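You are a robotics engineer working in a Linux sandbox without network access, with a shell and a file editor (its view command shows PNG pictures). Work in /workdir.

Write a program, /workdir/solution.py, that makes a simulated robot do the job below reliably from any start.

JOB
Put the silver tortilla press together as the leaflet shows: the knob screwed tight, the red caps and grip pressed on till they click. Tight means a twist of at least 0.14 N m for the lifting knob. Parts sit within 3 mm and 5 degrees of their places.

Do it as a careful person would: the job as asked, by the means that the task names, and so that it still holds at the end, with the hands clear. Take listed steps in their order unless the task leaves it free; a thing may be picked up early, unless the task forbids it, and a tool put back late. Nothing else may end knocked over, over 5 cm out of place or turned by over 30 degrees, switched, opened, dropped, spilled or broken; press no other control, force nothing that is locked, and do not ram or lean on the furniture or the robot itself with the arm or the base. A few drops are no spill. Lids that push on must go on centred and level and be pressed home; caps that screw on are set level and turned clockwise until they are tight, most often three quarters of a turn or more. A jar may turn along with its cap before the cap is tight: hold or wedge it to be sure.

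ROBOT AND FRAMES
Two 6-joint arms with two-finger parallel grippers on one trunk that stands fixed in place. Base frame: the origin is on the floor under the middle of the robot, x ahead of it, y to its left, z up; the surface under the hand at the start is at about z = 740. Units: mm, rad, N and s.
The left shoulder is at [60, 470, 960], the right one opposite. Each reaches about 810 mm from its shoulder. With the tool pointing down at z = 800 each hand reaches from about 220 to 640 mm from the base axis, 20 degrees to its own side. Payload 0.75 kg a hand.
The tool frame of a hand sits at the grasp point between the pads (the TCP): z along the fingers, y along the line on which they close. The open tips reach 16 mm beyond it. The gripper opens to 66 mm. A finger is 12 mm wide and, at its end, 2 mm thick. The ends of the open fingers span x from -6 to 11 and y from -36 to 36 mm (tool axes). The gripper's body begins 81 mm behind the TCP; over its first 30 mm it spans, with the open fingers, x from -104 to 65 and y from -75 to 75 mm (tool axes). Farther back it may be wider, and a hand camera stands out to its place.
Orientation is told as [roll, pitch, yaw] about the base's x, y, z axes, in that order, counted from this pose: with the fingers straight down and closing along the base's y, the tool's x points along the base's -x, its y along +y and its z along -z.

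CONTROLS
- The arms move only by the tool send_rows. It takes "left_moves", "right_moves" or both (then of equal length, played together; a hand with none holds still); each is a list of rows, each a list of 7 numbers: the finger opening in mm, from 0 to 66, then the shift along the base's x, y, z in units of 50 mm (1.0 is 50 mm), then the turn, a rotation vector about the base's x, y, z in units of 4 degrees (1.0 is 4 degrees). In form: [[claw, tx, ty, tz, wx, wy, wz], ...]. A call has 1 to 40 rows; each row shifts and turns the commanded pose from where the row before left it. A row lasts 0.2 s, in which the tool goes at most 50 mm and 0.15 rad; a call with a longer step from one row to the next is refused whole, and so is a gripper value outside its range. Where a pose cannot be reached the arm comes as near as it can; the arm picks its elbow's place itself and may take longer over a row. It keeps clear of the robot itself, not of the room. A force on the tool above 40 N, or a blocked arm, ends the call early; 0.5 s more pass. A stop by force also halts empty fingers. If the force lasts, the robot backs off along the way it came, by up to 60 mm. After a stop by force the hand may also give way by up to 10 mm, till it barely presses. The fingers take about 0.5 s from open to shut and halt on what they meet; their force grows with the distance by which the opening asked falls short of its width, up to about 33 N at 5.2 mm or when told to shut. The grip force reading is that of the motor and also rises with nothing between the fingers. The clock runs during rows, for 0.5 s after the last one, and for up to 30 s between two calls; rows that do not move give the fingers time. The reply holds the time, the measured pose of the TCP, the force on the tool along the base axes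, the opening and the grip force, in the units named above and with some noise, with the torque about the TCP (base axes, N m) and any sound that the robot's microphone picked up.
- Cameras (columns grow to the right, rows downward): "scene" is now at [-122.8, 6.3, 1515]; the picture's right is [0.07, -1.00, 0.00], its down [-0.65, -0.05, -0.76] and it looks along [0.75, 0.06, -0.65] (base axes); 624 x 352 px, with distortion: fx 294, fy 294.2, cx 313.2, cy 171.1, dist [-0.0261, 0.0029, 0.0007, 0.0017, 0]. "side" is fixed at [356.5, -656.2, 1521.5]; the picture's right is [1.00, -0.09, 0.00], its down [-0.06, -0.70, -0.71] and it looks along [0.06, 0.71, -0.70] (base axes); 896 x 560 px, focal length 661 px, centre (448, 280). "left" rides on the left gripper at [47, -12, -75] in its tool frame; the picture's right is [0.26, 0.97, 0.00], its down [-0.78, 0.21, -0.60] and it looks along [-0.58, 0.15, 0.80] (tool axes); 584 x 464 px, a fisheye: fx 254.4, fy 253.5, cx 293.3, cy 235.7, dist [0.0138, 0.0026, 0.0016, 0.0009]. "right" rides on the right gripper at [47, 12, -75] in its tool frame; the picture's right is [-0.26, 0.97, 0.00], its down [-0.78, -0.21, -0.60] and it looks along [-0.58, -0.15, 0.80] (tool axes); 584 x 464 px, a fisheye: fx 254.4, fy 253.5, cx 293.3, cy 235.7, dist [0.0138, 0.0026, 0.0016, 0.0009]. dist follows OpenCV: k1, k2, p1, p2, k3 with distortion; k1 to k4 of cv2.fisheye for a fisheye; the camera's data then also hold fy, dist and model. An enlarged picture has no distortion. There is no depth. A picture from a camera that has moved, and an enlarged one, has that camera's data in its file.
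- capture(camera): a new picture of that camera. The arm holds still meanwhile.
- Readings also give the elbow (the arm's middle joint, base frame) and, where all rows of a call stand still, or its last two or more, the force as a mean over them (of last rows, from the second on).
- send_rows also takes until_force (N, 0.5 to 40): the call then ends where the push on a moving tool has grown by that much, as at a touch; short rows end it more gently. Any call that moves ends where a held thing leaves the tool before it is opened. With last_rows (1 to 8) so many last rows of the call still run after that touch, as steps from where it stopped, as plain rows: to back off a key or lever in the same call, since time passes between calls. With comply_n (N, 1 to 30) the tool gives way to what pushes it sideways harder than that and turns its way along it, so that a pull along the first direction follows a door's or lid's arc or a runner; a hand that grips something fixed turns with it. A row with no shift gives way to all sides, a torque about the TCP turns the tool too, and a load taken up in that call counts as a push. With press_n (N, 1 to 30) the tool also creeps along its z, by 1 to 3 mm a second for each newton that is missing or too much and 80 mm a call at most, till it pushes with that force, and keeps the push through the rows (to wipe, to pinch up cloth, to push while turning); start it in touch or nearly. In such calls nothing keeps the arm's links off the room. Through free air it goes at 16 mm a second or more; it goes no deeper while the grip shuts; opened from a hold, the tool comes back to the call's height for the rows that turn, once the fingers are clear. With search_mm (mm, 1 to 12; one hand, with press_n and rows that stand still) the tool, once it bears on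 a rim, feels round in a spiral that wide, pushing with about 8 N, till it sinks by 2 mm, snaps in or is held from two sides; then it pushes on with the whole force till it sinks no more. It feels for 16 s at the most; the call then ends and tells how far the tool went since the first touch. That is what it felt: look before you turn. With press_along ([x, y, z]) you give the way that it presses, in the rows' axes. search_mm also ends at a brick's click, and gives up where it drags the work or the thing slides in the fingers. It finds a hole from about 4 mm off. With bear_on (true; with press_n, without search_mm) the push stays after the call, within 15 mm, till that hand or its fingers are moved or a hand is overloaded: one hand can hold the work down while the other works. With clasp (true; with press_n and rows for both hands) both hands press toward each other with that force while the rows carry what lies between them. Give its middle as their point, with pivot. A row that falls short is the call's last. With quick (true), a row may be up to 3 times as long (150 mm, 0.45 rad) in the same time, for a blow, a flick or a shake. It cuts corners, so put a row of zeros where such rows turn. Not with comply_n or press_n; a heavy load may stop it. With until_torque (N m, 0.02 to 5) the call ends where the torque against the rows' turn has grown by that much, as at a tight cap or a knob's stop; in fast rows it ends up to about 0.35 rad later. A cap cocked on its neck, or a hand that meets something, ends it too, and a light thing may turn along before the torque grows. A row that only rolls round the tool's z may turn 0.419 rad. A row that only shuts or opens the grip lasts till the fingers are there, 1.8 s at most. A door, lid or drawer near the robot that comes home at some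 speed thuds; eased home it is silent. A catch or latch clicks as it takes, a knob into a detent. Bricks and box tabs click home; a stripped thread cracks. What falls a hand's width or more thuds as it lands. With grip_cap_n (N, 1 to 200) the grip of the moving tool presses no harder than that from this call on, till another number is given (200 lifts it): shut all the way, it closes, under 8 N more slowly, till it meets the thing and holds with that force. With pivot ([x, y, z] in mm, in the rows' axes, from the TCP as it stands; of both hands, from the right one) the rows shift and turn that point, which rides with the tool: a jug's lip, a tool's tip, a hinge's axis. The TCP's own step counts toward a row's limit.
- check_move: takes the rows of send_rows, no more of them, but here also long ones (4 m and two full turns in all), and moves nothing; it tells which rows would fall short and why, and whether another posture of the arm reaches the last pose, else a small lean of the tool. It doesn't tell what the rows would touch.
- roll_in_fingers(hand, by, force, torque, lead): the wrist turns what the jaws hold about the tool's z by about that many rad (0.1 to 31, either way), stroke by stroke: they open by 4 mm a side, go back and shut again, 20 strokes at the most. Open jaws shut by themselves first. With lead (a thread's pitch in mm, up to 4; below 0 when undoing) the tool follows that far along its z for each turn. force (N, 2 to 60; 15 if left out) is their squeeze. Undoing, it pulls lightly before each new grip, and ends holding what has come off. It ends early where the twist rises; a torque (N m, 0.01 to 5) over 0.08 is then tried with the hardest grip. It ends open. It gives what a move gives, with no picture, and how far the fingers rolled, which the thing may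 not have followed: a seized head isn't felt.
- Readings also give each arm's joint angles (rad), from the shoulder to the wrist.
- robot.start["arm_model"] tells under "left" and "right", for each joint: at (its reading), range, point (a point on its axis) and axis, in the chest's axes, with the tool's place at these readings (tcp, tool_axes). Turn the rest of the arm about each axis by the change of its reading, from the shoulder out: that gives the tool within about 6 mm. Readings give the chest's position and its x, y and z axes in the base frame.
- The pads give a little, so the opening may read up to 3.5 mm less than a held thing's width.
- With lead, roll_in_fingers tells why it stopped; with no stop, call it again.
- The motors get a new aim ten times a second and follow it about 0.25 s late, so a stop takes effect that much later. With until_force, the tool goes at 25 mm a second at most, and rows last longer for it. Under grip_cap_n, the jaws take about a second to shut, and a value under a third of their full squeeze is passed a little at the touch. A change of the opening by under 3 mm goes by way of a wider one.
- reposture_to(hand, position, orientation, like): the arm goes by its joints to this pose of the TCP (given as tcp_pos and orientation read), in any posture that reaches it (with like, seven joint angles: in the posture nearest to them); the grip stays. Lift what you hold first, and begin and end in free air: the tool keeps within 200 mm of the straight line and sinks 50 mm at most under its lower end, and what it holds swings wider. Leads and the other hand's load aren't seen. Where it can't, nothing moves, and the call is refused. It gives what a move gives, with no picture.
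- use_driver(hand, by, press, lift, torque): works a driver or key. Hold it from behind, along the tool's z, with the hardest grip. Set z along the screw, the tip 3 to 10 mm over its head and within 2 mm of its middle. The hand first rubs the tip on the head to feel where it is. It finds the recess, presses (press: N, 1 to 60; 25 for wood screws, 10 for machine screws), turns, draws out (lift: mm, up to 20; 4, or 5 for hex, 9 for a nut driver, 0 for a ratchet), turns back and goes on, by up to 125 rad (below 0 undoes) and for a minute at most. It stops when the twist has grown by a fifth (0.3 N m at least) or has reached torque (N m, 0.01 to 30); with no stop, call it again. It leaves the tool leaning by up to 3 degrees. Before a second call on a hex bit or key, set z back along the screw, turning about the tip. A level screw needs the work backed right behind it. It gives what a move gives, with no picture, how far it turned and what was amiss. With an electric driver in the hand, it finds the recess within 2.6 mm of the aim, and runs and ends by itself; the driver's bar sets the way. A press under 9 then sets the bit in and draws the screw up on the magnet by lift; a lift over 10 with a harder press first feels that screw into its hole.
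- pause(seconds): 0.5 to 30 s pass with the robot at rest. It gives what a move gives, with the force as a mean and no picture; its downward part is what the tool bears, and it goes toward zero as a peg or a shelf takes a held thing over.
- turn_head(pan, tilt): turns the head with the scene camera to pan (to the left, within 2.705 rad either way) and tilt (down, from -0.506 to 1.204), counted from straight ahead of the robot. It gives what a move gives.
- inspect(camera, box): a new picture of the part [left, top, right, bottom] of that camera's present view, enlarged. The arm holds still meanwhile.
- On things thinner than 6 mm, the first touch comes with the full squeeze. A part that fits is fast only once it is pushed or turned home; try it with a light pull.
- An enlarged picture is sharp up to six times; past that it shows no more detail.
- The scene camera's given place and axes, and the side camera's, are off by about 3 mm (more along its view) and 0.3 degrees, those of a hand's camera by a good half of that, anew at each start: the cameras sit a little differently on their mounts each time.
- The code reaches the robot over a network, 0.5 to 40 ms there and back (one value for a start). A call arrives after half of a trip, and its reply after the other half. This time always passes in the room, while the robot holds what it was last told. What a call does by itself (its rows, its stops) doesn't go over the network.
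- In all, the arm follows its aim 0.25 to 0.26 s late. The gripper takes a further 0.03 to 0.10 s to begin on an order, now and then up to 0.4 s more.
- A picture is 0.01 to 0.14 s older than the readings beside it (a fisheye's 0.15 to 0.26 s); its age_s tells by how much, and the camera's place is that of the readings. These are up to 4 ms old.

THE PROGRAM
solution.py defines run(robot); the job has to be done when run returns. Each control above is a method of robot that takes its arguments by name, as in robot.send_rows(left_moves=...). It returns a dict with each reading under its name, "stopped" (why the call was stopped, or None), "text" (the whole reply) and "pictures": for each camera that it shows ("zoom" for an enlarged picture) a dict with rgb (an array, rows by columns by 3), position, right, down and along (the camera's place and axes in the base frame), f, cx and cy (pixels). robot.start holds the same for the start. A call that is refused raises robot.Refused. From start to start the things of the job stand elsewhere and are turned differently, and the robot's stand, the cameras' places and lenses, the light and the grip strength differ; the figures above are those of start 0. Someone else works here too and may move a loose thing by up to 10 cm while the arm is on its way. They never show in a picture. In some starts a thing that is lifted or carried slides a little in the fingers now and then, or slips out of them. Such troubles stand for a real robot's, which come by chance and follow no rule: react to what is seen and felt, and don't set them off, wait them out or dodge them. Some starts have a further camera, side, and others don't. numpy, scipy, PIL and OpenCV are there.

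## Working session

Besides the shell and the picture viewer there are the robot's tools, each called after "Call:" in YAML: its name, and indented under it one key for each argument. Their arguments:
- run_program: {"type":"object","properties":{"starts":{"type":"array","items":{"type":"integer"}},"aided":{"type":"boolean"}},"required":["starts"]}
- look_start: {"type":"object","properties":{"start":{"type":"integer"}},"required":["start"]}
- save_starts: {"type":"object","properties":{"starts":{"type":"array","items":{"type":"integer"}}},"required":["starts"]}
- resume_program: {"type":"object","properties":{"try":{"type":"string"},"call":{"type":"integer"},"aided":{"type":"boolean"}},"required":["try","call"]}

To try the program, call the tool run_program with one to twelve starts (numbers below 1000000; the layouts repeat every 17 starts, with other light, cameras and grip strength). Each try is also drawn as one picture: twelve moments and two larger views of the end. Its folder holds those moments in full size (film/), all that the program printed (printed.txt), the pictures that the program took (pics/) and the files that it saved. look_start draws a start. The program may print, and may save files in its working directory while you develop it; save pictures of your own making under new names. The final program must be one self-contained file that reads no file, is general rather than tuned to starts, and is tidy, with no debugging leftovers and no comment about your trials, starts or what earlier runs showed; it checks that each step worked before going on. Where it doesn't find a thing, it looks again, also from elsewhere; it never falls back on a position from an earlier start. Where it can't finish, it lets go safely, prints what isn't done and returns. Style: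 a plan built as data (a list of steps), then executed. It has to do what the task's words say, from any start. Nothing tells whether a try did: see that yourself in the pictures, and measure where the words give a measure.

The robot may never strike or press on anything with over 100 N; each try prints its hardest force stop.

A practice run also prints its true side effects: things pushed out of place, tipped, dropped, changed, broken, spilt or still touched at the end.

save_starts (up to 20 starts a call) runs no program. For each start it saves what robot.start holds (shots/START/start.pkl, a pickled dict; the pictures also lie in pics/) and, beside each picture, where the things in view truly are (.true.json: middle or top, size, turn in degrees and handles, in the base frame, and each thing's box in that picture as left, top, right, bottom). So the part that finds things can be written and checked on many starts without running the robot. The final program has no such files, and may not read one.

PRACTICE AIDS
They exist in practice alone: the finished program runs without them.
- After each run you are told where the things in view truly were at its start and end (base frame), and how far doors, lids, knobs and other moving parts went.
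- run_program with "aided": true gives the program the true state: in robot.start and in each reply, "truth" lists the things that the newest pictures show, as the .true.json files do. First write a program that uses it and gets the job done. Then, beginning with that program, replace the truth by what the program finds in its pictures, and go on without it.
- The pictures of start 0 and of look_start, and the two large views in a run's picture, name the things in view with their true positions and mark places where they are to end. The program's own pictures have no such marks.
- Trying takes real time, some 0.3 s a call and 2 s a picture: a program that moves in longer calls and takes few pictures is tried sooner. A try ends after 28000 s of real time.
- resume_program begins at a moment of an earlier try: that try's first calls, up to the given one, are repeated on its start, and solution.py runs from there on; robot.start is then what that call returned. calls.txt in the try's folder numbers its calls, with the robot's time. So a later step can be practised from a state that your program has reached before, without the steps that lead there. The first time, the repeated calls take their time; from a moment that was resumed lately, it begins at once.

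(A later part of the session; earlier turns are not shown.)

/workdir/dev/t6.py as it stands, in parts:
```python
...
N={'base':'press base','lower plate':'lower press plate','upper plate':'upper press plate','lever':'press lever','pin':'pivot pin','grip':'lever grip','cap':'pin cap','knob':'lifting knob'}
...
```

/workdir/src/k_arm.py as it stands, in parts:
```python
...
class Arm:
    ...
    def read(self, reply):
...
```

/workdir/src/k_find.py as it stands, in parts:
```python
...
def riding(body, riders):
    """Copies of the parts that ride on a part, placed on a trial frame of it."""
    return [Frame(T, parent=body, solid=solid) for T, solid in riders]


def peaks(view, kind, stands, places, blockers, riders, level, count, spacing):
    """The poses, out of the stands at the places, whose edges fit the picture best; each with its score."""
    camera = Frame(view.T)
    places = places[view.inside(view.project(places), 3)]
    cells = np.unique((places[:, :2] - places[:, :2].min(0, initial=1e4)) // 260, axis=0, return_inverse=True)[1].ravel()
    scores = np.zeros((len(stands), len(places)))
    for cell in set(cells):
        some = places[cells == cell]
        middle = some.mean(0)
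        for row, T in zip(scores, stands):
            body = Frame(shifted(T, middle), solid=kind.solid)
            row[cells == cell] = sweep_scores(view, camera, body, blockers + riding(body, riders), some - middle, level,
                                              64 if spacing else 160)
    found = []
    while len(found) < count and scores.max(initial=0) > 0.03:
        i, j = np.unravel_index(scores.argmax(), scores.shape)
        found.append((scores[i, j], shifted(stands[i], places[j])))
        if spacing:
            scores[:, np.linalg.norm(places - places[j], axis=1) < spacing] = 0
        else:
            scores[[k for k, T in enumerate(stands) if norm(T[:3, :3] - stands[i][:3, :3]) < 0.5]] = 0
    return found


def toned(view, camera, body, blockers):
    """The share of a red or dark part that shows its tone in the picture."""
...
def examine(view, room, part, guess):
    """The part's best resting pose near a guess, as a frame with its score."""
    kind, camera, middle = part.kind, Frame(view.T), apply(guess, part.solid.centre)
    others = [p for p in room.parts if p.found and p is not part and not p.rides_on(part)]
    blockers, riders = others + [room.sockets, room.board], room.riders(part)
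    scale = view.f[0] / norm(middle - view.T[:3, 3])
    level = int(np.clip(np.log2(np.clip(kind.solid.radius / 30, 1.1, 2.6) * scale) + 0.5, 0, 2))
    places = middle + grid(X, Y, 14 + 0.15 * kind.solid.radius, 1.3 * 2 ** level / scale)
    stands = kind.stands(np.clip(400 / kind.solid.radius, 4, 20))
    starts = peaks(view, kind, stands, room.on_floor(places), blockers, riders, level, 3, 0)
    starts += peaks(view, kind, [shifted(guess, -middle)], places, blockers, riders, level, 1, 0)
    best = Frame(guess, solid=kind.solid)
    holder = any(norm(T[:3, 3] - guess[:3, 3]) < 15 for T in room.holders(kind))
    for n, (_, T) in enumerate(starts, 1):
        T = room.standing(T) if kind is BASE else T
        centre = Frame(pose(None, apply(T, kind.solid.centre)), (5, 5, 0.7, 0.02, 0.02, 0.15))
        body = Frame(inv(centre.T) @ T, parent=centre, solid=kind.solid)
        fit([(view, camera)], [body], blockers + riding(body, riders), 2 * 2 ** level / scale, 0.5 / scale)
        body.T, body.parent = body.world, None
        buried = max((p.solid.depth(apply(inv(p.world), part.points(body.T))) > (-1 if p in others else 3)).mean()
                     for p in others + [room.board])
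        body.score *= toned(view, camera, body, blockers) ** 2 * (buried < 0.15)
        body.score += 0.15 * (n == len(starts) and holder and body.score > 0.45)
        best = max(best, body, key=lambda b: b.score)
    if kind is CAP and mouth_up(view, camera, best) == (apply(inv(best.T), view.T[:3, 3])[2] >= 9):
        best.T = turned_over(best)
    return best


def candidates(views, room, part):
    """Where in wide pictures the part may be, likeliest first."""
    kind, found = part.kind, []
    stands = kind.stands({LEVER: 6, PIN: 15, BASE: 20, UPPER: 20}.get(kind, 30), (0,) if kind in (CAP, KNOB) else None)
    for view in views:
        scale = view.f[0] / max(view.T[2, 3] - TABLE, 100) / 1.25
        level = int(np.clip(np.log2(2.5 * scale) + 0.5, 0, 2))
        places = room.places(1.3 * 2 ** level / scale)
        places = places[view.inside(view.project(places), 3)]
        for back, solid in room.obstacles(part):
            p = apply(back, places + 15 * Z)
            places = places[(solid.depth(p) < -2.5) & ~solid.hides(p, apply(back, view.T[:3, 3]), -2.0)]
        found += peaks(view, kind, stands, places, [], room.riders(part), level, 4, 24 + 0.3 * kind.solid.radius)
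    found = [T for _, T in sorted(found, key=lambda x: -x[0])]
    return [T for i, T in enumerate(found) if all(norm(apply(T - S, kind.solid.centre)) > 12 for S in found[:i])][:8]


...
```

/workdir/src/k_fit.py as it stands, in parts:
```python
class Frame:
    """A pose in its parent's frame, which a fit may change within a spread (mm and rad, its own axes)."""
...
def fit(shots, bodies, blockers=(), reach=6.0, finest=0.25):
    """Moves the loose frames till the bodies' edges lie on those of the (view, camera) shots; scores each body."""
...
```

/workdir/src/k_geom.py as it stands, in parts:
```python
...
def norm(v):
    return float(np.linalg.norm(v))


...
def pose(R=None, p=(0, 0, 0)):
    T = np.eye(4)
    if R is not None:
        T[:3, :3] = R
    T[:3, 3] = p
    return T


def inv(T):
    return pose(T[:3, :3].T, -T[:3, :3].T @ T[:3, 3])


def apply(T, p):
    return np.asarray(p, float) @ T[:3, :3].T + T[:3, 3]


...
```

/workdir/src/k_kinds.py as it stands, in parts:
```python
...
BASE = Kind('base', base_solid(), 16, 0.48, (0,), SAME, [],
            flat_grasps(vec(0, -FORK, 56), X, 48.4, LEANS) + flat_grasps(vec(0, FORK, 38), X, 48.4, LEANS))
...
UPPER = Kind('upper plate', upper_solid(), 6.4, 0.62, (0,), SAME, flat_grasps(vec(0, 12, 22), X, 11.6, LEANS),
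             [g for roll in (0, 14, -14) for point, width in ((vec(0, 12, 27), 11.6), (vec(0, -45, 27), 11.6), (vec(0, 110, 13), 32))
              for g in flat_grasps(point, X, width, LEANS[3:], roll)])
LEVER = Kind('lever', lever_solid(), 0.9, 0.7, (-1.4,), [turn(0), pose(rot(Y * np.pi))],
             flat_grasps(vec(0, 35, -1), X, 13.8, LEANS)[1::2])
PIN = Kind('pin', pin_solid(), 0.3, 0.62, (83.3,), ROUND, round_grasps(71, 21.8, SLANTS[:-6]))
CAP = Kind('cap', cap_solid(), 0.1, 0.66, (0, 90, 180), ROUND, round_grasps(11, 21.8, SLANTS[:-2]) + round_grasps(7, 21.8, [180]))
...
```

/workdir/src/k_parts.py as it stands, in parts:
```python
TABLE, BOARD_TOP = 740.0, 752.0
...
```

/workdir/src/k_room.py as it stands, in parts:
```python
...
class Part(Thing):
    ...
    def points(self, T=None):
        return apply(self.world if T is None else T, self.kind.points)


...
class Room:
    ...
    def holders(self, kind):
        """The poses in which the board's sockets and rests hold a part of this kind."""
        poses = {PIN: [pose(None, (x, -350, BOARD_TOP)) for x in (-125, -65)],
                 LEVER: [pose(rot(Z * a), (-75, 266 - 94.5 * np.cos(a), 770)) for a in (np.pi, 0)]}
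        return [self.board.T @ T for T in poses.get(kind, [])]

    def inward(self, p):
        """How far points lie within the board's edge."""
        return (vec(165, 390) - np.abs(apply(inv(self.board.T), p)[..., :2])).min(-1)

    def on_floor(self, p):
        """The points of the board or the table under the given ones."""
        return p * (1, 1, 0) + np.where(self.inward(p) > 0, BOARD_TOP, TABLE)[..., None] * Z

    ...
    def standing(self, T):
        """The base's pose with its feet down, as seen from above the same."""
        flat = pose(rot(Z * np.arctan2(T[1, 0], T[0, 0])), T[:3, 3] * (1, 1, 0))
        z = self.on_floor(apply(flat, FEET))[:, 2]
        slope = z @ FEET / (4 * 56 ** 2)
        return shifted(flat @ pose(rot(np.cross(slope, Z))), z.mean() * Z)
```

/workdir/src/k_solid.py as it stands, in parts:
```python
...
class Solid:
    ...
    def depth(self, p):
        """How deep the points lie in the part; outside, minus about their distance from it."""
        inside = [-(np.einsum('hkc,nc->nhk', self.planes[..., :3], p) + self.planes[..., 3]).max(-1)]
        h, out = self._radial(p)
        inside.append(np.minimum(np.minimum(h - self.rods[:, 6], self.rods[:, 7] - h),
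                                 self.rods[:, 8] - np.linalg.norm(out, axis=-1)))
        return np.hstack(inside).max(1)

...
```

```bash
cd /workdir; python3 - <<'E'
s=open('src/k_find.py').read()
a=s.index("    best = Frame(guess, solid=kind.solid)\n"); b=s.index("    if kind is CAP and mouth_up")
s=s[:a]+'''    found = [Frame(guess, solid=kind.solid)]
    for _, T in starts:
        T = room.standing(T) if kind is BASE else T
        centre = Frame(pose(None, apply(T, kind.solid.centre)), (5, 5, 0.7, 0.02, 0.02, 0.15))
        body = Frame(inv(centre.T) @ T, parent=centre, solid=kind.solid)
        fit([(view, camera)], [body], blockers + riding(body, riders), 2 * 2 ** level / scale, 0.5 / scale)
        body.T, body.parent = body.world, None
        p = part.points(body.T)
        buried = [other.solid.depth(apply(inv(other.world), p)) > -1 for other in others]
        buried.append((room.inward(p) > 3.5) & (p[:, 2] < BOARD_TOP - 5))
        body.score *= toned(view, camera, body, blockers) ** 2 * (np.any(buried, 0).mean() < 0.08)
        found.append(body)
    in_holder = found[-1].score > 0.55 and any(norm(T[:3, 3] - found[-1].T[:3, 3]) < 12 for T in room.holders(kind))
    best = found[-1] if in_holder else max(found, key=lambda b: b.score * b.count ** 0.4)
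    best.score += 0.15 * in_holder
'''+s[b:]
s=s.replace("starts = peaks(view, kind, stands, room.on_floor(places), blockers, riders, level, 3, 0)","""starts = []
    for z in sorted(set(room.on_floor(places)[:, 2])):
        level_places = places * (1, 1, 0) + z * Z
        fits = np.sign(z - TABLE - 6) * room.inward(level_places) > (-4 if z > TABLE or kind is BASE else 4)
        starts += peaks(view, kind, stands, level_places[fits], blockers, riders, level, 3, 0)""")
s=s.replace("{LEVER: 6, PIN: 15, BASE: 20, UPPER: 20}","{LEVER: 6, PIN: 15, BASE: 12, UPPER: 12}")
s=s.replace("64 if spacing else 160)","100 if spacing else 160)")
open('src/k_find.py','w').write(s)
E
export OMP_NUM_THREADS=1; (python3 dev/t6.py 0 1 2 3 4 5 6 7 8 > /tmp/a.txt 2>&1 &  python3 dev/t6.py 9 10 11 12 13 14 15 16 > /tmp/b.txt 2>&1; wait); cat /tmp/a.txt /tmp/b.txt | sed 's/ | le.*| gr/ | gr/'
```

```text
Still running in the background as job /tmp/bash_jobs.1000/def175eef81b (pid 5600).
```

```bash
cd /workdir; cat /tmp/bash_jobs.1000/def175eef81b/stdout
```

```text
0 ba 62 e3 | up 69 e4 | lo 77 e3 | gr 92 e2 | kn 64 e8 | ca 88 e5 | ca 92 e5
1 ba 62 e8 | up 37/73 e8 | lo 83 e8 | gr 90 e7 | kn 64 e7 | ca 82 e6 | ca 88 e6
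2 ba 59 e5 | up 73 e5 | lo 79 e8 | gr 93 e8 | kn 79 e3 | ca 83 e5 | ca 78 e5 t180
3 ba 59 e6 | up 68 e8 | lo 80 e8 | gr 90 e5 | kn 74 e7 | ca 87 e6 | ca 68 e9 t90
4 ba 24/67 e11 | up 73 e10 | lo 84 e11 | gr 93 e10 | kn 68 e10 | ca 82 e11 | ca 78 e11
5 ba 67 e4 | up 73 e2 | lo 90 e4 | gr 86 e1 t91 | kn 75 e1 | ca 86 e1 | ca 90 e2
6 ba 60 e10 | up 70 e10 | lo 84 e13 | gr 90 e11 | kn 61 e9 | ca 84 e10 | ca 84 e9
7 ba 65 e4 | up 77 e4 | lo 89 e8 | gr 92 e7 | kn 60 e4 | ca 85 e3 | ca 85 e5
8 ba 65 e5 | up 66 e5 | lo 84 e8 | gr 83 e7 t91 | kn 70 e6 | ca 80 e5 | ca 77 e5
9 ba 60 e12 | up 72 e13 | lo 79 e12 | gr 90 e10 | kn 73 e10 t180 | ca 84 e10 | ca 75 e10
10 ba 64 e8 | up 65 e7 | lo 88 e9 | gr 91 e8 | kn 76 e7 | ca 82 e7 | ca 79 e8
11 ba 63 e5 | up 72 e5 | lo 89 e4 | gr 90 e4 | kn 76 e4 | ca 91 e5 | ca 85 e3 t180
12 ba 64 e3 | up 68 e4 | lo 83 e5 | gr 90 e5 | kn 67 e3 | ca 81 e3 | ca 62/65/0/0 e7 t90
13 ba 60 e3 | up 73 e2 | lo 85 e6 | gr 91 e2 | kn 61 e4 t69 | ca 86 e0 | ca 89 e1
14 ba 69 e9 | up 71 e10 | lo 87 e9 | gr 94 e7 | kn 72 e12 | ca 90 e8 | ca 91 e8
15 ba 62 e6 | up 73 e5 | lo 86 e10 | gr 91 e7 | kn 77 e5 | ca 88 e5 | ca 82 e4
16 ba 63 e9 | up 77 e10 | lo 81 e11 | gr 94 e9 | kn 77 e8 | ca 85 e8 | ca 78 e9
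```

```bash
cd /workdir; ls; ls src dev old/dev; wc -l src/*.py
```

```text
__pycache__
dev
old
pics
runs
shots
solution.py
src
start0
dev:
hooks.py
lay
lg.py
lib.py
mk.sh
models.py
mont.py
s1.py
t4.py
t5.py
t6.py
top.py

old/dev:
e1.py
e10.py
e11.py
e12.py
e13.py
e14.py
e15.py
e16.py
e17.py
e18.py
e19.py
e2.py
e20.py
e21.py
e22.py
e23.py
e24.py
e25.py
e26.py
e27.py
e28.py
e29.py
e3.py
e30.py
e4.py
e5.py
e6.py
e7.py
e8.py
e9.py
h.py
k_grasp.py
m1.py
m2.py
m3.py
m4.py
m5.py
m6.py
ops.py
t1.py
t2.py
t3.py

src:
k_arm.py
k_cam.py
k_find.py
k_fit.py
k_geom.py
k_hand.py
k_kin.py
k_kinds.py
k_parts.py
k_room.py
k_solid.py
  134 src/k_arm.py
   92 src/k_cam.py
  178 src/k_find.py
  192 src/k_fit.py
   64 src/k_geom.py
  127 src/k_hand.py
   56 src/k_kin.py
   67 src/k_kinds.py
   87 src/k_parts.py
  130 src/k_room.py
  156 src/k_solid.py
 1283 total
```

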